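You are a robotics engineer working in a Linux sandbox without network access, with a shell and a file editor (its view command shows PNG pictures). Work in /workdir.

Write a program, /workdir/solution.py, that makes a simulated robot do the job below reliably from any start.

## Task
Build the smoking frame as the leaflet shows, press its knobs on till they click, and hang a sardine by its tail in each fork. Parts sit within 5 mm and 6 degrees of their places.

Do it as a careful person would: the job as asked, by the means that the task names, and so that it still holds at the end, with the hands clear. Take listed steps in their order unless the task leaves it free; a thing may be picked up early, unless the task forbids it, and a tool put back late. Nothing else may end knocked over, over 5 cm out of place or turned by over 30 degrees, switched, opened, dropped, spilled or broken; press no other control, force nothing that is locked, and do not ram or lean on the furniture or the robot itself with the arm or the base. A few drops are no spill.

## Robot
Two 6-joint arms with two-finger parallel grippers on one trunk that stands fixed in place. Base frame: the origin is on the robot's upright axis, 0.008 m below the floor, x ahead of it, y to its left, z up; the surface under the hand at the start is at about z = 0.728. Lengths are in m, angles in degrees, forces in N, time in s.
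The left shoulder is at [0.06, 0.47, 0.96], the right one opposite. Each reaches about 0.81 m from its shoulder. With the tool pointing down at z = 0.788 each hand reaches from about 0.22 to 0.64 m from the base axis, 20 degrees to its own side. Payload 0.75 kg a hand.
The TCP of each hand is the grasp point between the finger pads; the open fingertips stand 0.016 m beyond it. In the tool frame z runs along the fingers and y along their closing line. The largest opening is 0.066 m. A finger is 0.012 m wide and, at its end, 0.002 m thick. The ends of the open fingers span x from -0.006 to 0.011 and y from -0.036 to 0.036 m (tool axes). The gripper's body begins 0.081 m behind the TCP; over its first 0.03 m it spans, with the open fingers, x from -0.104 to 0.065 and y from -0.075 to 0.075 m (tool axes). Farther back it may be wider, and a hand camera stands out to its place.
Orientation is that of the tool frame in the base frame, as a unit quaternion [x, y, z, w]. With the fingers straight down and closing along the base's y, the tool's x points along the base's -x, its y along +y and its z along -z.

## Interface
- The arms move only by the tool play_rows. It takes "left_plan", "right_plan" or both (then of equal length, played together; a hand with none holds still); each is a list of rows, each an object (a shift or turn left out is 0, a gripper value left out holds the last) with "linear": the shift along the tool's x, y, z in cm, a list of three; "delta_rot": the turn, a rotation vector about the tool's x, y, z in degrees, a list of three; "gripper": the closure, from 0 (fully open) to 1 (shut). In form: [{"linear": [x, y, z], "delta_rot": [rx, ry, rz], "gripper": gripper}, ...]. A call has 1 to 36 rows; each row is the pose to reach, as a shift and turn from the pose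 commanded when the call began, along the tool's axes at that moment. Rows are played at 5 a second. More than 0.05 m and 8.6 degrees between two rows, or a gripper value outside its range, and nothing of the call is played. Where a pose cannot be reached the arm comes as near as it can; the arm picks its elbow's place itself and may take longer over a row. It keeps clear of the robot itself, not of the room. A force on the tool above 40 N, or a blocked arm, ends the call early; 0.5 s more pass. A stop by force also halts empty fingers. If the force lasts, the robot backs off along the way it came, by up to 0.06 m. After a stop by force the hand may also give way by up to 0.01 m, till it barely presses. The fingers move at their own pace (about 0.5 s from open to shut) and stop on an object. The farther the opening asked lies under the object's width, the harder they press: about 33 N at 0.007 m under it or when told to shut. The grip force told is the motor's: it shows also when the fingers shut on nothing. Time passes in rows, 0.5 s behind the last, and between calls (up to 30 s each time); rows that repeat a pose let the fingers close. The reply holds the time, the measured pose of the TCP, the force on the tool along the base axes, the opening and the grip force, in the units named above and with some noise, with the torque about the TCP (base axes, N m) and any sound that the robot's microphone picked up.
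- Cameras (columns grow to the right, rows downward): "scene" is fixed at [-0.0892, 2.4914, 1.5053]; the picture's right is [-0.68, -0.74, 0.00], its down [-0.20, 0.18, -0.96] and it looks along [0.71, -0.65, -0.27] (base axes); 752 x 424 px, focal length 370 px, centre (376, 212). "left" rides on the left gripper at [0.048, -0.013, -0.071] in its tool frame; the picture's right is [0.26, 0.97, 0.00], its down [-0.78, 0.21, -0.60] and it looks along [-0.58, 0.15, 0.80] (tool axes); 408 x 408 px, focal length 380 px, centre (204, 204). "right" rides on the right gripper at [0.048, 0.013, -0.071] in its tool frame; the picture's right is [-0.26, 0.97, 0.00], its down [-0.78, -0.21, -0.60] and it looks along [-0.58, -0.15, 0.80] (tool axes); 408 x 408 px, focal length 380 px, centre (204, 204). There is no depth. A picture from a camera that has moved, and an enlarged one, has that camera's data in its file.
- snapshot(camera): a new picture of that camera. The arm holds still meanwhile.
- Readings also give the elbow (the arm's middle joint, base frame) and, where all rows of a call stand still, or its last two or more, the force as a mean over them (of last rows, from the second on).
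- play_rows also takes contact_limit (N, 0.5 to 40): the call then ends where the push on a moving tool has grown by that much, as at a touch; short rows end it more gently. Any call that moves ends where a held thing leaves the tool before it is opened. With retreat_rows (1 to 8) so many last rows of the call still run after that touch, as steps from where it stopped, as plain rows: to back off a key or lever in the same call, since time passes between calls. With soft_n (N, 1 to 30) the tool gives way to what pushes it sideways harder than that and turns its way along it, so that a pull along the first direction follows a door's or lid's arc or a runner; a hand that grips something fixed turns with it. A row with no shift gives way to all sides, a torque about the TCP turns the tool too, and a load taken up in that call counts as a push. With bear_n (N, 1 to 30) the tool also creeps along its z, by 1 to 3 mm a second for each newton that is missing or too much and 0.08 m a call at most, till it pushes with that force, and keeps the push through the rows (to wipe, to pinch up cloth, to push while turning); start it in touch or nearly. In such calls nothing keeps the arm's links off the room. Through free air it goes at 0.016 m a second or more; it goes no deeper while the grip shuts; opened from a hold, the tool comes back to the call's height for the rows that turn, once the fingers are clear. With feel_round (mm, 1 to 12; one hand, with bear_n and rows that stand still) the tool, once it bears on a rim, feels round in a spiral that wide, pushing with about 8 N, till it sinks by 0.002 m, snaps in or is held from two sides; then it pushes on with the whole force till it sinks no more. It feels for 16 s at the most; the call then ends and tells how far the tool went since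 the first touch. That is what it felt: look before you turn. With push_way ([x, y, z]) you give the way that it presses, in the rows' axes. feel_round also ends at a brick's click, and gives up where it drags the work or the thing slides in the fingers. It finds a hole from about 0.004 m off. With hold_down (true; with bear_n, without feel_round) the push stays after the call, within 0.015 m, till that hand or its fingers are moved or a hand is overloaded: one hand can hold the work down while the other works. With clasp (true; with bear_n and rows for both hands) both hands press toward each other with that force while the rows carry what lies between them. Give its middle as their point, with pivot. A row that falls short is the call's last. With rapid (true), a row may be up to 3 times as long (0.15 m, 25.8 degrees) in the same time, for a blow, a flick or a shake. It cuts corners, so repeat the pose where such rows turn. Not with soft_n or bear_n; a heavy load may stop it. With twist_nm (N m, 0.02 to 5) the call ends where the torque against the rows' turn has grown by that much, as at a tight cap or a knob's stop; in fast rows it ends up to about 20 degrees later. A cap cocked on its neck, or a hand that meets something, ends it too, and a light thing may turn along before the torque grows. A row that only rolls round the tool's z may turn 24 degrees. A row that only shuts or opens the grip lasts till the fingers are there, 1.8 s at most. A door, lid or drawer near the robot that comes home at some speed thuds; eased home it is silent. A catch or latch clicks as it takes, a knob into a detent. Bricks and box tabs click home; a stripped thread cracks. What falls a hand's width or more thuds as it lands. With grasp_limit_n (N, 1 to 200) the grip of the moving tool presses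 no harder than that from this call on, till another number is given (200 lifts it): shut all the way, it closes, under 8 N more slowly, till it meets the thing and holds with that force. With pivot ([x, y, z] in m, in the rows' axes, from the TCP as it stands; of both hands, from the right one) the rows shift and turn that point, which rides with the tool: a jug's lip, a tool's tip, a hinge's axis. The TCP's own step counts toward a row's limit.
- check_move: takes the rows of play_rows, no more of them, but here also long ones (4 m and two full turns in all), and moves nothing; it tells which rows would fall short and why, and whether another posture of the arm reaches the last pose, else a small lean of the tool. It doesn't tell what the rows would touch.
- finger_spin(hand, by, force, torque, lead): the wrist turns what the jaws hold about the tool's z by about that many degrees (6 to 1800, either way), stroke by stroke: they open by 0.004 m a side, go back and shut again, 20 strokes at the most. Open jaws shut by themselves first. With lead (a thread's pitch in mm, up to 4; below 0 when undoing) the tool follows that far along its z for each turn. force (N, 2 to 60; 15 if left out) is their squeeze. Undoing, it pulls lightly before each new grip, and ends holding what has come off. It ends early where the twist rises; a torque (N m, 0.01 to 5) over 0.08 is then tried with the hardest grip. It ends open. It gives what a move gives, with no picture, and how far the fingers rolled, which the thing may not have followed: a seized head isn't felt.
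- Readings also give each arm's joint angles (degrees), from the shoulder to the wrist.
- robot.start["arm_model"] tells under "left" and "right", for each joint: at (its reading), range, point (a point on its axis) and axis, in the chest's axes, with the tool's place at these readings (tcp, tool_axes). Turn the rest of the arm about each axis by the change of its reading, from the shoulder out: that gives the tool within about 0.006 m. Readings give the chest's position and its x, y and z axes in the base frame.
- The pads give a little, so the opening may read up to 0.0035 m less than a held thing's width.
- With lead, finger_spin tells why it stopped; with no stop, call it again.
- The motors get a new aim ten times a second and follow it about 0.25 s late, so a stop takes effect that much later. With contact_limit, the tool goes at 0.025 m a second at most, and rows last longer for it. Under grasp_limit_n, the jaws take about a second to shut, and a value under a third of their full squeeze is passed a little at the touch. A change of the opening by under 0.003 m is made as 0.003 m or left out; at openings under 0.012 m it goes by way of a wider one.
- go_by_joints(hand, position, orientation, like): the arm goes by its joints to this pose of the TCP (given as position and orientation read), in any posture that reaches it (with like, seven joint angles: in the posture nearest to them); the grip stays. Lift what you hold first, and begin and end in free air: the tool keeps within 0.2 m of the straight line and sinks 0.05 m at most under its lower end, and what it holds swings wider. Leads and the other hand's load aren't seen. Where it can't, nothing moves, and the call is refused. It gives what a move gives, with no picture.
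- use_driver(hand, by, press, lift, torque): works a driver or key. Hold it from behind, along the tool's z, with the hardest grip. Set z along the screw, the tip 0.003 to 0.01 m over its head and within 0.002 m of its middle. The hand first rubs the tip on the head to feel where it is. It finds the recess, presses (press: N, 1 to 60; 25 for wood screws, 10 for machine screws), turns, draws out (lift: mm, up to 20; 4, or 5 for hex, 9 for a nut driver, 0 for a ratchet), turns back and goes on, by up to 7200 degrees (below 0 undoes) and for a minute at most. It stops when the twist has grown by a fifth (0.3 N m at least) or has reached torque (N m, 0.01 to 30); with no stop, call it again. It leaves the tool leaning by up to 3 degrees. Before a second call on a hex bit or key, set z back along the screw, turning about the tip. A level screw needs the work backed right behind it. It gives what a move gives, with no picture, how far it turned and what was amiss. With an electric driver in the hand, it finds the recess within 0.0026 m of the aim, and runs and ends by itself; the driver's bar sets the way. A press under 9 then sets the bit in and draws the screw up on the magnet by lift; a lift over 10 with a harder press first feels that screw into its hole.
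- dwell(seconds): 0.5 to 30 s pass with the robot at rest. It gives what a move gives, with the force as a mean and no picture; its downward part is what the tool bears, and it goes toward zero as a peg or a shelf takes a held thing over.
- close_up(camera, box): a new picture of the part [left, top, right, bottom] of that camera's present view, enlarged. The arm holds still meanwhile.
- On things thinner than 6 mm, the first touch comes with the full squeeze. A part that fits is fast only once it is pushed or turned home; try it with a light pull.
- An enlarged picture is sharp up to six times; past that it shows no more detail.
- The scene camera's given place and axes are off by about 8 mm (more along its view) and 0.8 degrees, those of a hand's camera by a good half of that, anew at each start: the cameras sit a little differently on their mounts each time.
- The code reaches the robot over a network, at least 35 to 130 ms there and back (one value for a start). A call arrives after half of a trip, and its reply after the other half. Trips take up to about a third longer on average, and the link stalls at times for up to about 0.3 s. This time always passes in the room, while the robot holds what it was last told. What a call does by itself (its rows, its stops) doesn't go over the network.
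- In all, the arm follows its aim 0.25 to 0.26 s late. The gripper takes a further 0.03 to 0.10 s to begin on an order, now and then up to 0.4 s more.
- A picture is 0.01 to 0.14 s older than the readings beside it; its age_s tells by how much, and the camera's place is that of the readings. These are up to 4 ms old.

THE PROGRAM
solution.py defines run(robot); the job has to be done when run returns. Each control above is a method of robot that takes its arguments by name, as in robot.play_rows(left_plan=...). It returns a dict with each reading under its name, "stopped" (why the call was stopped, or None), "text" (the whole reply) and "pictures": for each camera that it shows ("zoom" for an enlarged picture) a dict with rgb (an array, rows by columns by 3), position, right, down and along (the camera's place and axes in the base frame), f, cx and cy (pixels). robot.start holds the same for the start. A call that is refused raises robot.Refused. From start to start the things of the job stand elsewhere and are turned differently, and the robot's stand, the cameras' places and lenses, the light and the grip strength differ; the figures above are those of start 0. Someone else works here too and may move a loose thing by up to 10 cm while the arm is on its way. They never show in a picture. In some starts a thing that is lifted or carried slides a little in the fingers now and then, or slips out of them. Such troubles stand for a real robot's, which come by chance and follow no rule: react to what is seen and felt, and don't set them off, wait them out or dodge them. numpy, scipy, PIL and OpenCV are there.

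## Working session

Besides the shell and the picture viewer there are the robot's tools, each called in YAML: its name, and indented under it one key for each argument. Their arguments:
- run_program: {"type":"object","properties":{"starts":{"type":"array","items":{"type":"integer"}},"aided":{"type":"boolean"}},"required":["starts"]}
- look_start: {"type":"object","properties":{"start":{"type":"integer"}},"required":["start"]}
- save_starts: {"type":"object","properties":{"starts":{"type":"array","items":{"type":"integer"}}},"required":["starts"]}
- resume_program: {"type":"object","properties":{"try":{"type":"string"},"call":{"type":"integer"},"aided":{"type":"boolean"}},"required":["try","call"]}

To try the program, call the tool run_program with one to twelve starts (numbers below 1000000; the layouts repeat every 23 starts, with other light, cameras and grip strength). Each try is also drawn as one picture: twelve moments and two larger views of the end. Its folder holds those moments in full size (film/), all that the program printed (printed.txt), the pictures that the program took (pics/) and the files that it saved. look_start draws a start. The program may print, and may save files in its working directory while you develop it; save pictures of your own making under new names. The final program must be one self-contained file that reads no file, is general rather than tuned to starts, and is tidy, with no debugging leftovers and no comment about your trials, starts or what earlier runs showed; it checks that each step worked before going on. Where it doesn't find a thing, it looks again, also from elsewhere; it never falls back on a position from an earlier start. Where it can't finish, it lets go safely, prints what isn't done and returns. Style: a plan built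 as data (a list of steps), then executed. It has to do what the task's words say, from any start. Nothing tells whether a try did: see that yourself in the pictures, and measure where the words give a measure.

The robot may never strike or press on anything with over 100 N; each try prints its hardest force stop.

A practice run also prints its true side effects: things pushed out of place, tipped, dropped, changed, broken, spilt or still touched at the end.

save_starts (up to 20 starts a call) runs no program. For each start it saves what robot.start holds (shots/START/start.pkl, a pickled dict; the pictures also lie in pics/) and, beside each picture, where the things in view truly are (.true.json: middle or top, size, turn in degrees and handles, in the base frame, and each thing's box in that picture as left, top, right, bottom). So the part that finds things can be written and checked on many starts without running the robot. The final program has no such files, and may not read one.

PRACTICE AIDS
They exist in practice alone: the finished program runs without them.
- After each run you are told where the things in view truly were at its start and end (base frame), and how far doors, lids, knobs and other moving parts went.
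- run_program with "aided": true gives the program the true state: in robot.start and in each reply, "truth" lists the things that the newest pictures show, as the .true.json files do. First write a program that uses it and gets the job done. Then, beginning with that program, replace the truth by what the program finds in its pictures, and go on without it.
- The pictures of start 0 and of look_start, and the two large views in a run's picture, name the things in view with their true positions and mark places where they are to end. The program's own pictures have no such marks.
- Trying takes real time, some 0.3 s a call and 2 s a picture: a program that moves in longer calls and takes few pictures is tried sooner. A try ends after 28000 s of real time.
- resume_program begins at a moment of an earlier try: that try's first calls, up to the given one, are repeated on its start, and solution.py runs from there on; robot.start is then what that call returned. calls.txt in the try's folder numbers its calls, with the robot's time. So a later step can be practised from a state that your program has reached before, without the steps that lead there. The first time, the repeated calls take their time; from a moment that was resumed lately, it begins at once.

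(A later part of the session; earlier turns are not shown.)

```bash
cd /workdir && cat src/e_room.py src/h_steps.py
```

```text
# ---------------------------------------------------------------------------
# The room: what the arms have to keep clear of, and ways through it
# ---------------------------------------------------------------------------

def gripper_balls():
    """Balls (x, y, z, radius, share of the opening) that cover the gripper in the tool's frame."""
    balls = []
    for side in (1, -1):
        for xs, y, z, r in (((-1, 3, 7.4), 0.8, 15, 1.1), ((-1.5, 7), 2.5, 10, 2.1), ((-3, 7), 4.8, 2, 3.5),
                            ((-6, 8), 7.8, -9, 5.5), ((-9, 8), 12.5, -25, 8.5), ((-15, 12), 16, -42, 11),
                            ((-19, 0, 18), 18, -58, 12), ((-10, 8), 18, -76, 13)):
            balls += [(x, side * y, z, r, side * 500) for x in xs]
    balls += [(x, y, -100, 20, 0) for x in (-15, 12) for y in (-58, -29, 0, 29, 58)]
    balls += [(-84, y, z, 22, 0) for y in (-8, 8) for z in (-105, -130)]
    balls += [(-50, 0, -135, 25, 0), (0, 0, -140, 38, 0), (0, 0, -195, 42, 0), (54, -13, -80, 15, 0), (54, 13, -80, 15, 0)]
    return np.array(balls, float) * MM


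def block(T, low, high):
    """An obstacle: a box given by two corners (mm) in the frame T."""
    low, high = vec(*low) * MM, vec(*high) * MM
    return inv(T @ pose((low + high) / 2)), np.abs(high - low) / 2


def distances(blocks, points):
    """How far each point is from the nearest of the blocks; below zero inside one."""
    frames, halves = blocks
    x, y, z = (np.abs(frames[:, k, :3] @ points.T + frames[:, k, 3:]) - halves[:, k, None] for k in range(3))
    outside = np.maximum(x, 0) ** 2 + np.maximum(y, 0) ** 2 + np.maximum(z, 0) ** 2
    return np.sqrt(outside.min(0)) + np.minimum(np.maximum(np.maximum(x, y), z).min(0), 0)


def bundle(blocks):
    return [np.array(part) for part in zip(*blocks)]


class Room:
    GRIPPER = gripper_balls()
    TRUNK_FRONT, TRUNK_TOP = 0.18, 0.833
    TRUNK = [block(pose((TRUNK_FRONT, 0, TRUNK_TOP)), (-580, -620, -58), (0, 620, 0)),
             block(np.eye(4), (-300, -90, 833), (-90, 90, 1600))]
    CLUTTER = 0.03   # a thing of this height may lie anywhere

    def __init__(self, arms):
        self.arms = arms
        self.table = 0.722
        self.things, self.mat = [], None
        self.unknown = self.unseen(-2000, 2000)
        self.rng = np.random.default_rng(0)

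    def unseen(self, right, left, near=0):
        """Obstacles that stand for an unknown part of the table (mm): low things in front and tall ones behind."""
        return [block(pose(self.table * EZ), (max(x, near), right, 0), (2000, left, height)) for x, height in ((0, 80), (590, 280))]

    def all(self, kind):
        return [thing for thing in self.things if thing.kind is kind]

    def other(self, arm):
        return next(a for a in self.arms if a is not arm)

    def hand_balls(self, tool, width):
        centres = self.GRIPPER[:, :3] + np.outer(self.GRIPPER[:, 4], EY) * width
        return np.column_stack([apply(tool, centres), self.GRIPPER[:, 3]])

    def balls(self, arm, q, width, load=None):
        tool, points, _ = arm.kin.chain(q)
        links = np.vstack([np.linspace(points[1], points[2], 7)[2:], np.linspace(points[2], points[3], 9)[1:]])
        balls = [self.hand_balls(tool, width), np.column_stack([links, np.full(len(links), 0.042)])]
        if load is not None:
            balls.append(np.column_stack([apply(tool, load[:, :3]), load[:, 3]]))
        return np.vstack(balls)

    def blocks(self, without):
        return bundle(self.TRUNK + self.unknown + [b for t in self.things if t not in without for b in t.blocks()])

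    def gauge(self, arm=None, without=(), floor=0.0):
        """A function that tells how much room each of some balls has; with an arm, the other arm counts."""
        blocks = self.blocks(without)
        if arm is not None:
            other = self.other(arm)
            rival = np.vstack([self.balls(other, q, other.width) for q in [other.q] + other.bound_for])

        def room(balls):
            distance = np.minimum(distances(blocks, balls[:, :3]), balls[:, 2] - self.table - floor)
            if arm is not None:
                distance = np.minimum(distance, (cdist(balls[:, :3], rival[:, :3]) - rival[:, 3]).min(1) - 0.02)
            return distance - balls[:, 3]
        return room


class Route:
    """The search for postures that lead an arm, with what it holds, through free air to a goal."""

    MARGIN = 0.03
    BACKMOST = -45 * DEG                  # how far a shoulder may lean back
    SWING = vec(1, 1, 1, 0.5, 0.5, 0.4)   # how much each joint moves the hand

    def __init__(self, room, arm, goal):
        self.room, self.arm, self.rng = room, arm, room.rng
        self.gauge = room.gauge(arm, [arm.held], Room.CLUTTER)
        self.load = arm.held.load() if arm.held else np.zeros((0, 4))
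        self.start, self.goal = arm.q, goal
        self.ends = [(q, self.clearance(q) - 2 * MM) for q in (self.start, goal)]

    def clearance(self, q):
        balls = self.room.balls(self.arm, q, self.arm.width if self.arm.held else Arm.OPEN, self.load)
        links, load = np.split(balls[len(Room.GRIPPER):], [len(balls) - len(Room.GRIPPER) - len(self.load)])
        return min(self.gauge(balls).min(), cdist(links[:, :3], load[:, :3]).min(initial=1) - 0.05)

    def free(self, a, b):
        """Whether the way between two postures has room; near a tight end, it only has to lead out."""
        steps = np.linspace(b, a, 2 + int(np.abs((b - a) * self.SWING).max() / DEG))
        return all(self.clearance(q) >= min([self.MARGIN] + [has + 0.04 * np.abs(q - end).max() for end, has in self.ends])
                   for q in [b, *self.rng.permutation(steps[1:])])

    def allows(self, q):
        return q is not None and self.arm.kin.slack(q) > 5 * DEG and abs(q[4]) > 15 * DEG and q[1] > self.BACKMOST

    def escapes(self, q):
        """Postures above and behind this one."""
        T, kin = self.arm.kin.forward(q), self.arm.kin
        inward = unit((kin.shoulder - T[:3, 3]) * (1, 1, 0))
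        return [kin.nearest(shifted(T, by * way), q) for by in (0.05, 0.1, 0.2) for way in (EZ, EZ + inward, -T[:3, 2])]

    def find(self):
        """Grow a tree of ways from each end till two meet; None if they don't."""
        if self.free(self.start, self.goal):
            return [self.goal]
        trees = [[self.start]], [[self.goal]]
        first = [q for pair in zip(self.escapes(self.start), self.escapes(self.goal)) for q in pair]
        for k in range(2500):
            tree, facing = trees[k % 2], trees[1 - k % 2]
            q = first[k] if k < len(first) else (
                tree[self.rng.integers(len(tree))][-1] + self.rng.normal(size=6) * self.rng.uniform(2, 20) * DEG / self.SWING)
            if not self.allows(q):
                continue
            near, far = (min(ways, key=lambda way: norm((way[-1] - q) * self.SWING)) for ways in (tree, facing))
            if self.free(near[-1], q):
                tree.append(near + [q])
                if self.free(far[-1], q):
                    way = near + [q] + far[::-1]
                    return self.shortened(way[::-1] if k % 2 else way)
                if len(tree) > 150:
                    break
        return None

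    def shortened(self, way):
        if len(way) == 1:
            return []
        k = next(k for k in range(len(way) - 1, 0, -1) if k == 1 or self.free(way[0], way[k]))
        return [way[k]] + self.shortened(way[k:])


# ---------------------------------------------------------------------------
# The steps of the job: where each thing goes, by which ways, and what is looked at
# ---------------------------------------------------------------------------

class Way:
    """A thing's poses, measured from its place.

    The entry leads to the three poses of the core: the thing is looked at in the first, aimed finely
    in the second, and is in its place in the third. The close eases it into the pose in which it is let go.
    """

    def __init__(self, core, cost=0.0, entry=(), close=()):
        self.entry, self.core, self.close, self.cost = entry, core, close, cost
        self.path = [*entry, *core, *close]


def hanging_ways(hanging):
    """A sardine's ways into a fork: from the fork's side, or tail first through the frame and back."""
    ways = []
    for turn, yaw in itertools.product(SARDINE.turns, both_ways(0, 12)):
        def poses(*points):
            return [offset(y=y, z=z) @ spin(EZ, yaw) @ spin(EX, pitch) @ hanging @ turn for y, z, pitch in points]
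        close = poses((0, 3.5, 0), (0, 0.5, 0))
        ways.append(Way(poses((-51, 6, 0), (-42, 6, 0), (-4, 3.5, 0)), (yaw / 12) ** 2, close=close))
        ways += [Way(poses((-51, 6, pitch), (-42, 6, pitch), (-8, 4, pitch / 2)), (yaw / 12) ** 2 + pitch / 20,
                     poses((130, 10, pitch), (80, -38, pitch), (-51, -38, pitch)), close) for pitch in (22, 36)]
    return ways


class Step:
    """One thing brought to its place, x millimetres along the frame."""

    kind = None
    tip = (0, 0, 0)               # the thing's point that has to meet its place
    slack = (0.8, 0.8, 1.8)       # how finely that point is aimed, mm
    twist_slack = (0.7, 0.7, 5)   # and the thing's turn, degrees
    upright = np.eye(4)           # its pose in its place
    play = (2, 2, 3, 2, 2, 0)     # how far it is likely to settle from that, mm and degrees
    allowed = (3.5, 3.5, 3.5, 4, 4, 4)   # and how far it may
    slip = (3, 1.5, 2, 1.5, 3, 1.5)      # how far it is likely to be off in the hand
    rises = (10, 45)              # how steeply the other hand looks down on it, degrees
    ways = []

    def __init__(self, frame, x=0):
        self.frame, self.x = frame, x
        self.thing, self.watcher, self.done, self.tries = None, None, False, 0

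    def __str__(self):
        return f"the {self.kind.name} at {self.x:+.0f} mm along the frame"

    def mates(self):
        """The parts that the thing goes into or onto."""
        return [self.frame.base] + self.frame.parts(TROUGH)

    def sight_place(self, measure):
        """Measure the place and tie the pictures' cameras to it."""
        self.frame.sight(measure, [self.frame.base], self.place(), (2.5, 2.5, 2, 0, 0, 0.2))

    def finish(self, arm):
        """What has to be done at the place before letting go."""

    def seat(self, thing):
        """The pose that the thing has in its place, turned as nearly as it is now."""
        return min((self.place() @ self.upright @ turn for turn in self.kind.turns), key=lambda T: gap(T, thing.pose)[1])


class StandPost(Step):
    kind = POST
    ways = [Way([offset(z=z) @ turn for z in (46, 33, 3)]) for turn in SPINS]

    def place(self):
        return self.frame.base.pose @ offset(self.x, SOCKET_Y, PLATE_TOP)

    def spots(self, post):
        return [self.frame.base.around(self.x, SOCKET_Y, SOCKET_TOP, 55), post.around(0, 0, COLLAR, 50)]


class LayTrough(Step):
    kind = TROUGH
    slack, twist_slack, rises = (1.2, 1.2, 2), (1.5, 1.0, 0.8), (30, 70)
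    play, allowed = (2, 2, 2, 3, 1.5, 1.5), (4.2, 4.2, 2.6, 4, 1.8, 4)
    ways = [Way([offset(y=25 * np.sign(tilt), z=z) @ spin(EX, -tilt) @ offset(y=-25 * np.sign(tilt)) @ turn
                 for z in (32, 9, 1.5)], abs(tilt) / 6) for turn in SPINS[::9] for tilt in both_ways(0, 6, 12, 18, 24)]

    def place(self):
        return self.frame.base.pose @ offset(self.x, SEAT_Y, PLATE_TOP)

    def spots(self, trough):
        return [trough.around(x, 0, 12, 70) for x in (-60, 60)]


class LayBar(Step):
    kind = BAR
    twist_slack, rises = (1.0, 0.45, 0.3), (20, 60)
    play, allowed = (1, 1, 3, 3, 0.8, 0.3), (3.5, 3.5, 3.5, 10, 1.2, 1.2)
    ways = [Way([offset(z=z) for z in (40, 29, 3)])]

    def mates(self):
        return self.frame.parts(POST)

    def place(self):
        a, b = (self.frame.part(POST, x) for x in both_ways(SOCKET_X))
        a, b = (post.point(0, 0, POST_LENGTH) - EZ * (POST_LENGTH - COLLAR) * MM for post in (a, b))
        return flat_pose(*(a + b) / 2, math.atan2(*(b - a)[1::-1]))

    def spots(self, bar):
        return [post.around(0, 0, POST_LENGTH, 50) for post in self.mates()]

    def sight_place(self, measure):
        for post in self.mates():
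            measure(post, post.pose, (0.7, 0.7, 1.5, 0.8, 0.8, 0)).anchor(post.pose)


class PressKnob(Step):
    kind = KNOB
    rises = (0, 30)
    ways = [Way([offset(z=z) @ turn for z in (30, 20, 8)]) for turn in SPINS]

    def mates(self):
        return [self.frame.part(POST, self.x), self.frame.part(BAR)]

    def place(self):
        return self.frame.part(POST, self.x).pose @ offset(z=COLLAR + BAR_HEIGHT)

    def spots(self, knob):
        return [self.frame.part(POST, self.x).around(0, 0, POST_LENGTH, 55)]

    def sight_place(self, measure):
        self.frame.sight(measure, self.mates(), self.place(), (2, 2, 1.5, 0.3, 0.3, 0.3))
        with contextlib.suppress(Lost):
            measure(self.frame.part(POST, self.x), self.place(), (0.5, 0.5, 0.3, 0.1, 0.1, 0))

    def finish(self, arm):
        rest = arm.aim
        for force in (14, 20, 26, 32, 36):
            if re.search("heard.*(snap|click)", arm.bear(-EZ * force, rest)):
                return
        raise Trouble("the knob did not click")


class HangSardine(Step):
    kind = SARDINE
    tip = (NECK, 0, 0)
    slack, twist_slack, rises = (1, 2, 1.5), (3, 3, 4), (18, 55)
    upright = pose(rotation=axes_zy(EY, EX)) @ offset(-NECK)
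    play, allowed = (1.5, 6, 2, 3, 3, 8), (6, 31, 7, 20, 20, 45)
    slip = (3, 1.5, 2, 6, 4, 5)
    ways = hanging_ways(upright)

    def mates(self):
        return self.frame.parts(BAR)

    def place(self):
        return self.frame.part(BAR).pose @ offset(self.x, -15, 1)

    def spots(self, sardine):
        fork = self.frame.part(BAR).around(self.x, -30, 5, 60)
        return [np.vstack([sardine.around(NECK + 8, 0, 0, 60), fork]), sardine.around(-65, 0, 0, 65)]

    def sight_place(self, measure):
        self.frame.sight(measure, self.mates(), self.place(), (2, 2.5, 1.5, 1.5, 0.3, 0.4))


PLAN = ([(StandPost, x) for x in both_ways(SOCKET_X)]
        + [(LayTrough, x) for x in both_ways(SEAT_X)]
        + [(LayBar, 0)]
        + [(PressKnob, x) for x in both_ways(SOCKET_X)]
        + [(HangSardine, x) for x in sorted(FORKS, key=abs, reverse=True)])


class Frame:
    """The smoking frame, as far as it is built."""

    def __init__(self):
        self.base = None
        self.steps = [step(self, x) for step, x in PLAN]

    def open_steps(self):
        return [step for step in self.steps if not step.done]

    def whole(self):
        return [self.base] + [step.thing for step in self.steps if step.thing]

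    def group(self, parts):
        """Some parts as one rigid thing, in the base's frame."""
        group = Thing(copy.copy(BASE), self.base.pose)
        group.kind.shape, group.members = Shape(), parts
        for part in parts:
            group.kind.shape.add(part.kind.shape, inv(group.pose) @ part.pose)
        return group

    def move(self, where, parts):
        """Take note that these parts have moved as the base would by going there."""
        change = where @ inv(self.base.pose)
        for part in parts:
            part.pose = change @ part.pose

    def sight(self, measure, parts, about, sigma):
        """Measure the frame, or its swaying top, by some parts, and tie the pictures' cameras to them."""
        try:
            fit = measure(self.group(parts), about, sigma)
        except Lost:
            raise Lost(self.base) from None
        where = between(self.base.pose, fit.pose, 0.5 if norm(fit.x[:3]) < 5 * MM else 1)
        self.move(where, [part for part in self.whole() if self.base in parts or part.kind not in (BASE, TROUGH)])
        fit.anchor(where)

    def parts(self, kind):
        return [step.thing for step in self.steps if step.kind is kind and step.thing]

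    def part(self, kind, x=0):
        return next(step.thing for step in self.steps if step.kind is kind and step.x == x)
```

```bash
cd /workdir && cat src/i_plan.py
```

```text
# ---------------------------------------------------------------------------
# Choosing the arm, the grip and the way for a step
# ---------------------------------------------------------------------------

Option = collections.namedtuple("Option", "cost postures way")
Choice = collections.namedtuple("Choice", "cost arm thing grip pick")
BACK_OFF = offset(z=-60)


def lifted(tool):
    """The tool's poses that lift a thing clear."""
    return [shifted(tool, 0.025 * EZ), shifted(tool @ BACK_OFF, 0.025 * EZ)]


class Planner:
    FOOTING = 0.17   # how far from its middle the base rubs on the mat

    def __init__(self, room):
        self.room, self.rng = room, np.random.default_rng(2)
        self.whim = 0   # chance added to costs, so that a step that failed is tried in another way

    @staticmethod
    def strain(arm, q):
        """How ill a posture suits fine work."""
        return ((20 * DEG / q[4]) ** 6 + (32 * DEG / (q[2] - arm.kin.crank)) ** 4
                + (8 * DEG / arm.kin.slack(q)) ** 2 + 2 * (not arm.steady(q)))

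    def rate(self, arm, tools, opening, gauge, way=None):
        """The best postures that take the tool through these poses, or None."""
        options = []
        for q in arm.kin.solutions(tools[0]):
            run = [q]
            for T in tools[1:]:
                q = arm.kin.nearest(T, q)
                if q is None or np.abs(q - run[-1]).max() > 50 * DEG or q[4] * run[0][4] < 0:
                    break
                run.append(q)
            else:
                options.append(Option(max(self.strain(arm, q) for q in run) + 0.1 * (q[3] ** 2 + q[5] ** 2), run, way))
        best = min(options, key=lambda option: option.cost, default=None)
        if best is None or best.cost > 15:
            return None
        balls = np.vstack([self.room.balls(arm, q, opening) for q in best.postures])
        swelling = (gauge(balls) / balls[:, 3]).min()
        if swelling < 0.15:
            return None
        return best._replace(cost=best.cost + 5 * max(1 - swelling, 0) ** 2 + self.whim * self.rng.random())

    def lift(self, arm, where, grip, gauge):
        """How the arm takes a thing up from this pose with a grip, or lays it down there; None if it can't."""
        tool = where @ grip.tool
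        if tool[2, 2] > -0.45 or abs(tool[2, 1]) > 0.7:
            return None
        option = self.rate(arm, [tool @ BACK_OFF, tool] + lifted(tool), grip.opening, gauge, where)
        return option and option._replace(cost=option.cost + grip.cost + 6 * tool[2, 1] ** 2)

    def picks(self, arm, thing):
        """For each grip with which the arm can take the thing up, how."""
        gauge = self.room.gauge(without=[thing])
        options = {k: self.lift(arm, thing.pose, grip, gauge) for k, grip in enumerate(thing.kind.grips)}
        return {k: option for k, option in options.items() if option}

    def putting(self, arm, step):
        """A function that tells how the arm can put a thing in its place with a grip, if it can."""
        place, gauge, known = step.place(), self.room.gauge(without=[arm.held]), {}

        def best(grip, ways=step.ways):
            options = []
            for way in ways:
                tools = [place @ T @ grip.tool for T in way.path]
                key = (tools[0].round(4) + 0.0).tobytes()
                if key not in known:
                    known[key] = self.rate(arm, tools + [tools[-1] @ BACK_OFF], grip.opening, gauge)
                if known[key]:
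                    options.append(known[key]._replace(cost=known[key].cost + way.cost, way=way))
            return min(options, key=lambda option: option.cost, default=None)
        return best

    def table(self, steps, things):
        """For each step and each thing, the best choice or None."""
        choices = [[[] for _ in things] for _ in steps]
        for arm in self.room.arms:
            picks = [self.picks(arm, thing) for thing in things]
            for step, row in zip(steps, choices):
                putting = self.putting(arm, step)
                puts = {k: putting(step.kind.grips[k]) for k in set().union(*picks)}
                for thing, options, cell in zip(things, picks, row):
                    cell += [Choice(pick.cost + puts[k].cost, arm, thing, step.kind.grips[k], pick)
                             for k, pick in options.items() if puts[k]]
        return [[min(cell, key=lambda choice: choice.cost, default=None) for cell in row] for row in choices]

    def choose(self, steps, things):
        """The choice, if any, for the first of these steps such that the other things suit the rest, and the things in that order."""
        if not things:
            raise Trouble(f"no {steps[0].kind.name} is to be seen")
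        table = self.table(steps[:len(things)], things)
        _, order = optimize.linear_sum_assignment([[choice.cost if choice else 100 for choice in row] for row in table])
        return table[0][order[0]], [things[k] for k in order]

    def roundabout(self, step, things):
        """How to take up one of the things so that it can be handed over for the step, or None."""
        for thing in things:
            holds = [Choice(pick.cost, arm, thing, thing.kind.grips[k], pick)
                     for arm in self.room.arms for k, pick in self.picks(arm, thing).items()]
            with contextlib.suppress(Trouble):
                return self.relay(step, holds)[0]
        return None

    def tracks(self, parts, point):
        """The ways, as poses a centimetre apart, on which the first of some joined parts slides when this point of it is drawn."""
        thing, blocks = parts[0], self.room.blocks(parts)
        rim = thing.kind.shape.outline(apply(inv(thing.pose), 9 * EZ))[0][::12]
        least = np.minimum(distances(blocks, apply(thing.pose, rim)) - MM, 8 * MM)
        for heading in SPINS:
            track, pull = [thing.pose], 0.01 * heading[:3, 0]
            while len(track) < 14:
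                across = np.cross(EZ, track[-1][:3, :3] @ point)
                turn = across @ pull / (across @ across + self.FOOTING ** 2) if thing.kind is BASE else 0
                where = shifted(turned(track[-1], EZ * turn, apply(track[-1], point)), pull)
                points = apply(where, rim)
                if np.any(distances(blocks, points) < least) or distances(self.room.mat, points).max() > 0:
                    break
                track = track + [where]
                if len(track) > 3 and len(track) % 2 == 0:
                    yield track

    def drag(self, parts, fault):
        """How to slide some joined parts so that the fault of the first one's pose gets much smaller, or None."""
        thing, best, tracks = parts[0], None, {}
        for part, arm in itertools.product(parts, self.room.arms):
            gauge, free = self.room.gauge(without=[part]), self.room.gauge(without=parts)
            for grip in part.kind.handles if part is thing or part.kind is POST else ():
                tool = part.pose @ grip.tool
                start = tool[2, 2] < -0.4 and self.rate(arm, [tool @ BACK_OFF, tool], grip.opening, gauge)
                if not start:
                    continue
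                local = inv(thing.pose) @ tool
                point = tuple(apply(local, vec(2.5, 0, 9) * MM).round(2))
                if point not in tracks:
                    tracks[point] = sorted(((fault(track[-1]) + len(track) / 5, track) for track in self.tracks(parts, point)
                                            if fault(track[-1]) < fault(thing.pose) - 3), key=lambda pair: pair[0])
                for cost, track in tracks[point]:
                    tools = [where @ local for where in track]
                    if best and cost + grip.cost + start.cost > best.cost:
                        break
                    if grip.width or unit((tool - tools[-1])[:2, 3]) @ unit(tool[:2, 2]) > 0.9:
                        option = self.rate(arm, [tool @ BACK_OFF] + tools[1::2] + [tools[-1] @ BACK_OFF], grip.opening, free, track)
                        cost += grip.cost + max(start.cost, option.cost) if option else math.inf
                        if cost < (best.cost if best else math.inf):
                            best = Choice(cost, arm, part, grip, option._replace(way=[inv(tool) @ T for T in tools[1:]]))
        return best

    def draw_nearer(self, things):
        """How to slide one of these things toward a hand that can't take it up where it lies, or None."""
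        for thing in things:
            tools = np.array([grip.tool for grip in thing.kind.grips if (thing.pose @ grip.tool)[2, 2] < -0.8]).reshape(-1, 4, 4)
            wrists = tools[:, :3, 3] - tools[:, :3, 2] * self.room.arms[0].kin.hand
            shoulders = [arm.kin.shoulder for arm in self.room.arms]
            choice = self.drag([thing], lambda where: 200 * max(cdist(apply(where, wrists), shoulders).min(initial=1) - 0.54, 0))
            if choice:
                return choice
        return None

    def bring_round(self, frame):
        """How to slide the frame nearer, and to lie across the way ahead with its forks toward the robot if they nearly are."""
        base = frame.base
        ends = vec((SOCKET_X, 0, 0), (-SOCKET_X, 0, 0)) * MM
        goal = apply(flat_pose(0.44, *base.pose[1:3, 3], math.pi / 2 * np.sign(base.pose[1, 0] - 0.6)), ends)
        return self.drag(frame.whole(), lambda where: 200 * norm(((apply(where, ends) - goal) * (1, 0.5, 0)).ravel()))

    def landings(self, thing):
        """Poses in which the thing can be laid on the mat with room round it, the nearer ones first."""
        room, rng, chart = self.room, np.random.default_rng(3), Chart((0.1, -1.1), (1.1, 1.1), 0.005)
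        free = np.minimum(chart.distances(room.blocks([thing]), room.table + 0.01), -chart.distances(room.mat, room.table) - 0.01)
        spots = rng.uniform((0.25, -0.7, 0), (0.75, 0.7, 2 * math.pi), (60000, 3))
        found = []
        for rest in thing.kind.rests[:2]:
            x, y, _, radius = thing.balls(rest).T
            balls = (spots[:, :1] + 1j * spots[:, 1:2]) + (x + 1j * y) * np.exp(1j * spots[:, 2:])
            fits = spots[(chart.at(free, np.dstack([balls.real, balls.imag])) - radius).min(1) > 0.015]
            _, unlike = np.unique((fits / (0.03, 0.04, 20 * DEG)).round(), axis=0, return_index=True)
            found += [flat_pose(x, y, room.table, yaw) @ rest for x, y, yaw in fits[unlike]]
        return sorted(found, key=lambda where: norm(where[:2, 3] - (0.3, 0)) + 0.15 * rng.random())

    def relay(self, step, holds):
        """The best of these holds on a thing, and how to lay it down so that a hand can go on to its place."""
        if not holds:
            raise Trouble(f"no hand can take up the {step.kind.name}")
        thing, found = holds[0].thing, []
        gauge = self.room.gauge(without=[thing])
        onward = [(put.cost, arm, grip) for arm in self.room.arms
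                  for grip, put in zip(step.kind.grips, map(self.putting(arm, step), step.kind.grips)) if put]
        onward.sort(key=lambda way: way[0] + way[2].cost)
        holds = sorted(holds, key=lambda hold: hold.cost)
        for where in self.landings(thing):
            ups = ((cost, self.lift(arm, where, grip, gauge)) for cost, arm, grip in onward)
            up = next((cost + option.cost for cost, option in ups if option), None)
            for hold in holds if up else []:
                turn = min(step.kind.turns, key=lambda T: (where @ T @ hold.grip.tool)[2, 2])
                down = self.lift(hold.arm, where @ turn, hold.grip, gauge)
                if down:
                    found.append((hold.cost + down.cost + up, hold, down))
                    break
            if len(found) >= 25:
                break
        if not found:
            raise Trouble(f"there is nowhere to hand the {step.kind.name} over")
        return min(found, key=lambda way: way[0])[1:]
```

```bash
cd /workdir && cat src/j_work.py
```

```text
# ---------------------------------------------------------------------------
# Doing the steps
# ---------------------------------------------------------------------------

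class Job:
    TRIES = 14
    LOOKS = (0.5, 0), (0.44, 0.3), (0.36, 0.8)   # for each look, the score that counts as seen and how much wider it is

    def __init__(self, robot):
        self.eyes = Finder(robot)
        self.room = self.eyes.room
        self.planner = Planner(self.room)
        self.frame = Frame()
        self.lost, self.fumbles = [], 0

    def reach(self, choice):
        """Bring the open fingers round a thing, after a last look at it."""
        arm, thing, grip = choice.arm, choice.thing, choice.grip
        self.eyes.park(self.room.other(arm))
        self.eyes.travel(arm, choice.pick.postures[0])
        fit = self.eyes.measure([arm.snapshot()], thing, pose((thing.pose @ grip.tool)[:3, 3]), (3, 3, 0.7, 0, 0, 1.5))
        if norm(fit.x[:3]) > 7 * MM:
            raise Lost(thing)
        tool = thing.pose @ grip.tool
        arm.way_out = [tool @ BACK_OFF]
        arm.line(tool @ offset(z=-20), grip=grip.opening)
        arm.settle(tool @ offset(z=-20), frame=tool[:3, :3])
        arm.line(tool, step=0.005)
        arm.settle(tool, (1.5, 1, 1), (1.5, 1.5, 1.5), frame=tool[:3, :3], tries=2)

    def slide(self, choice, parts):
        """Draw some joined parts over the table."""
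        arm, grip = choice.arm, choice.grip
        print('  slide', arm.side, choice.thing.kind.name, round(choice.cost, 1), (grip.tool[:3, 3] / MM).round(), (choice.pick.postures[1] / DEG).round(), 'call', self.eyes.robot.n)  # DEBUG
        self.reach(choice)
        if grip.width:
            arm.shut(choice.thing.kind.squeeze)
        before = arm.tool
        arm.haul([before @ T for T in choice.pick.way])
        change = arm.tool @ inv(before)
        change = flat_pose(*arm.tool[:2, 3], 0, yaw_of(change)) @ flat_pose(*-before[:2, 3], 0, 0)
        for part in parts:
            part.pose = change @ part.pose
        print('  slid', parts[0].pose[:3, 3], yaw_of(parts[0].pose) / DEG)  # DEBUG
        self.lost.append(parts[0])
        arm.way_out = [arm.tool @ BACK_OFF]
        arm.open(grip.opening)
        if not grip.width:
            arm.way_out = [shifted(arm.tool, (0.008 * unit(arm.tool[:3, 2] * (1, 1, 0)) + z * EZ)) for z in (0, 0.03)]
        arm.withdraw()

    def take(self, choice):
        """Grip a thing and lift it."""
        arm, thing = choice.arm, choice.thing
        self.reach(choice)
        arm.held, thing.grip, self.fumbles = thing, choice.grip, 0
        arm.shut(thing.kind.squeeze)
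        arm.check_hold()
        arm.line(*lifted(thing.pose @ thing.grip.tool))
        arm.way_out = []

    def fetch(self, step):
        """Take up a thing for the step or, where the hands don't reach, slide it or the frame nearer."""
        planner, frame = self.planner, self.frame
        choice, things = planner.choose([other for other in frame.steps if other.kind is step.kind and not other.thing],
                                        [thing for thing in self.room.all(step.kind) if thing not in frame.whole()])
        awkward = abs(frame.base.pose[0, 0]) > 0.45 if step.kind is POST else step.kind is BAR and (not choice or choice.cost > 6)
        if awkward and (drag := planner.bring_round(frame)):
            self.slide(drag, frame.whole())
        elif choice := choice or planner.roundabout(step, things):
            self.take(choice)
        elif drag := planner.draw_nearer(things):
            self.slide(drag, [drag.thing])
        elif drag := planner.bring_round(frame):
            self.slide(drag, frame.whole())
        else:
            raise Trouble("no hand can bring it")

    def compare(self, watcher, step, thing, expected, sigma):
        """Measure a thing against its place; expected() tells its likely pose and the frame of sigma."""
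        used = []
        for least, widening in self.LOOKS:
            spots = [spot + widening * (spot - spot.mean(0)) for spot in step.spots(thing)]
            pictures = self.eyes.photograph(watcher, [thing] + step.mates(), spots, step.rises, used)
            measure = functools.partial(self.eyes.measure, pictures, least=least)
            used += pictures
            try:
                step.sight_place(measure)
                thing.pose, frame = expected()
                return measure(thing, frame, sigma)
            except Lost as lost:
                missing = lost.thing
        raise Lost(missing)

    def observe(self, arm, step):
        """Let the other hand's camera find how the held thing stands to its place."""
        arm.check_hold()
        thing = arm.held
        thing.pose = arm.tool @ inv(thing.grip.tool)
        self.compare(self.room.other(arm), step, thing, lambda: (thing.pose, arm.tool @ offset(z=10)), step.slip)
        thing.grip = thing.grip._replace(tool=inv(thing.pose) @ arm.tool)

    @staticmethod
    def feel_toward(arm, start, end):
        """Go on in short stages; False if something stands in the way."""
        stages = math.ceil(gap(start, end)[0] / 0.011)
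        for k in range(stages):
            goal = between(start, end, (k + 1) / stages)
            arm.line(goal, step=0.0025, free=False)
            lag = (goal - arm.tool)[:3, 3] @ unit((end - start)[:3, 3])
            print('   lag', round(lag / MM, 1), ((goal - arm.tool)[:3, 3] / MM).round(1), arm.force)  # DEBUG
            if lag > 5 * MM:
                return False
        return True

    def put(self, arm, step, option):
        """Bring the held thing into its place."""
        thing, way = arm.held, option.way

        def tools(poses):
            return [step.place() @ T @ thing.grip.tool for T in poses]

        self.eyes.travel(arm, option.postures[0])
        arm.bound_for = option.postures
        self.observe(arm, step)
        if np.any(vec(*gap(arm.tool, tools(way.path)[0])) > (15 * MM, 10 * DEG)):
            raise Trouble("it has shifted in the hand")
        entry = tools(way.entry)
        if entry:
            for tool in entry + tools(way.core)[:1]:
                arm.line(tool)
                arm.way_out.insert(0, tool)
            self.observe(arm, step)
        for _ in range(4):
            hover, gate, end = tools(way.core)
            distance, angle = gap(arm.tool, hover)
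            print('  hover off', round(distance / MM, 1), round(angle / DEG, 1))  # DEBUG
            if distance < 8 * MM and angle < 6 * DEG:
                arm.way_out = [gate, hover] + entry[::-1]
                arm.line(hover, gate, step=0.004)
                arm.settle(gate, step.slack, step.twist_slack, apply(inv(thing.grip.tool), vec(*step.tip) * MM), step.place()[:3, :3])
                if self.feel_toward(arm, gate, end):
                    self.observe(arm, step)
                    miss = norm(thing.point(*step.tip) - apply(step.place() @ way.core[-1], vec(*step.tip) * MM))
                    print('  end off', round(miss / MM, 1), vec(*gap(arm.tool, tools(way.core)[-1])) / (MM, DEG))  # DEBUG
                    if miss < 6 * MM:
                        break
                arm.line(gate, free=False)
            arm.line(hover)
            arm.way_out = entry[::-1]
            self.observe(arm, step)
        else:
            raise Trouble("it does not go in")
        if way.close:
            arm.line(*tools(way.close), step=0.003, turn=2 * DEG, free=False)

    def let_go(self, arm):
        thing = arm.held
        thing.pose = arm.tool @ inv(thing.grip.tool)
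        arm.open(thing.grip.opening)
        arm.held, arm.bound_for, arm.way_out = None, [], [arm.tool @ BACK_OFF]
        arm.withdraw()

    def set_down(self, arm, option):
        """Lay the held thing on the mat."""
        tool = option.way @ arm.held.grip.tool
        self.eyes.travel(arm, option.postures[-1])
        arm.way_out = lifted(tool)
        arm.line(lifted(tool)[0], shifted(tool, 11 * MM * EZ))
        self.feel_toward(arm, shifted(tool, 11 * MM * EZ), shifted(tool, MM * EZ))
        self.let_go(arm)

    def confirm(self, step):
        """Look whether a thing that was let go sits in its place."""
        thing = step.thing

        def expected():
            seat = step.seat(thing)
            return seat, pose(apply(seat, vec(*step.tip) * MM), step.place()[:3, :3])
        try:
            miss = self.compare(step.watcher, step, thing, expected, step.play).x[:6] / np.repeat((MM, DEG), 3)
        except Lost as lost:
            step.thing = None if lost.thing is thing else thing
            raise
        print('  sits', miss.round(1))  # DEBUG
        if np.any(np.abs(miss) > step.allowed):
            step.thing = None
            raise Trouble("it sits askew")
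        step.done = True

    def attempt(self, step):
        """Take up a thing for the step and put it in its place or, if that hand can't, hand it over."""
        if not any(arm.held for arm in self.room.arms):
            self.fetch(step)
        arm = next((arm for arm in self.room.arms if arm.held), None)
        if not arm:
            return
        thing = arm.held
        self.eyes.park(self.room.other(arm))
        option = self.planner.putting(arm, step)(thing.grip)
        print('  put', arm.side, option and (round(option.cost, 1), (option.postures[-2] / DEG).round()), 'call', self.eyes.robot.n)  # DEBUG
        self.fumbles += 1
        if option is None or self.fumbles % 3 == 0:
            self.set_down(arm, self.planner.relay(step, [Choice(0, arm, thing, thing.grip, None)])[1])
            return
        self.put(arm, step, option)
        step.finish(arm)
        step.thing, step.watcher = thing, self.room.other(arm)
        self.let_go(arm)

    def recover(self):
        """Draw the hands back into free air, and find again what has moved or fallen."""
        for arm in self.room.arms:
            arm.bound_for = []
            if arm.held and not arm.holds():
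                self.lost.append(arm.held)
                self.let_go(arm)
            arm.withdraw()
        while self.lost:
            thing = self.lost[0]
            if thing in self.frame.whole():
                group = self.frame.group([self.frame.base] + self.frame.parts(TROUGH))
                group.members = self.frame.whole()
                self.eyes.relocate(group)
                self.frame.move(group.pose, group.members)
            elif not any(arm.held is thing for arm in self.room.arms):
                self.eyes.relocate(thing)
            self.lost = [other for other in self.lost if other is not thing]

    def build(self):
        self.frame.base = self.eyes.survey()
        while self.frame.open_steps():
            step = self.frame.open_steps()[0]
            if step.tries == self.TRIES:
                raise Trouble(f"{step} was tried {step.tries} times")
            self.planner.whim = 0.7 * max(step.tries - 1, 0)
            step.tries += 1
            print(step, 'try', step.tries, 'call', self.eyes.robot.n)  # DEBUG
            try:
                self.recover()
                if not step.thing:
                    self.attempt(step)
                if step.thing:
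                    self.confirm(step)
            except Trouble as trouble:
                print(f"{step}: {trouble}")
                if isinstance(trouble, Lost):
                    self.lost.append(trouble.thing)

    def clear_hands(self):
        for arm in self.room.arms:
            with contextlib.suppress(Trouble):
                self.eyes.park(arm)


def run(robot):
    job = Job(robot)
    try:
        job.build()
    except Trouble as trouble:
        print(f"Giving up: {trouble}")
    job.clear_hands()
    for step in job.frame.open_steps():
        print(f"Not done: {step}")
```

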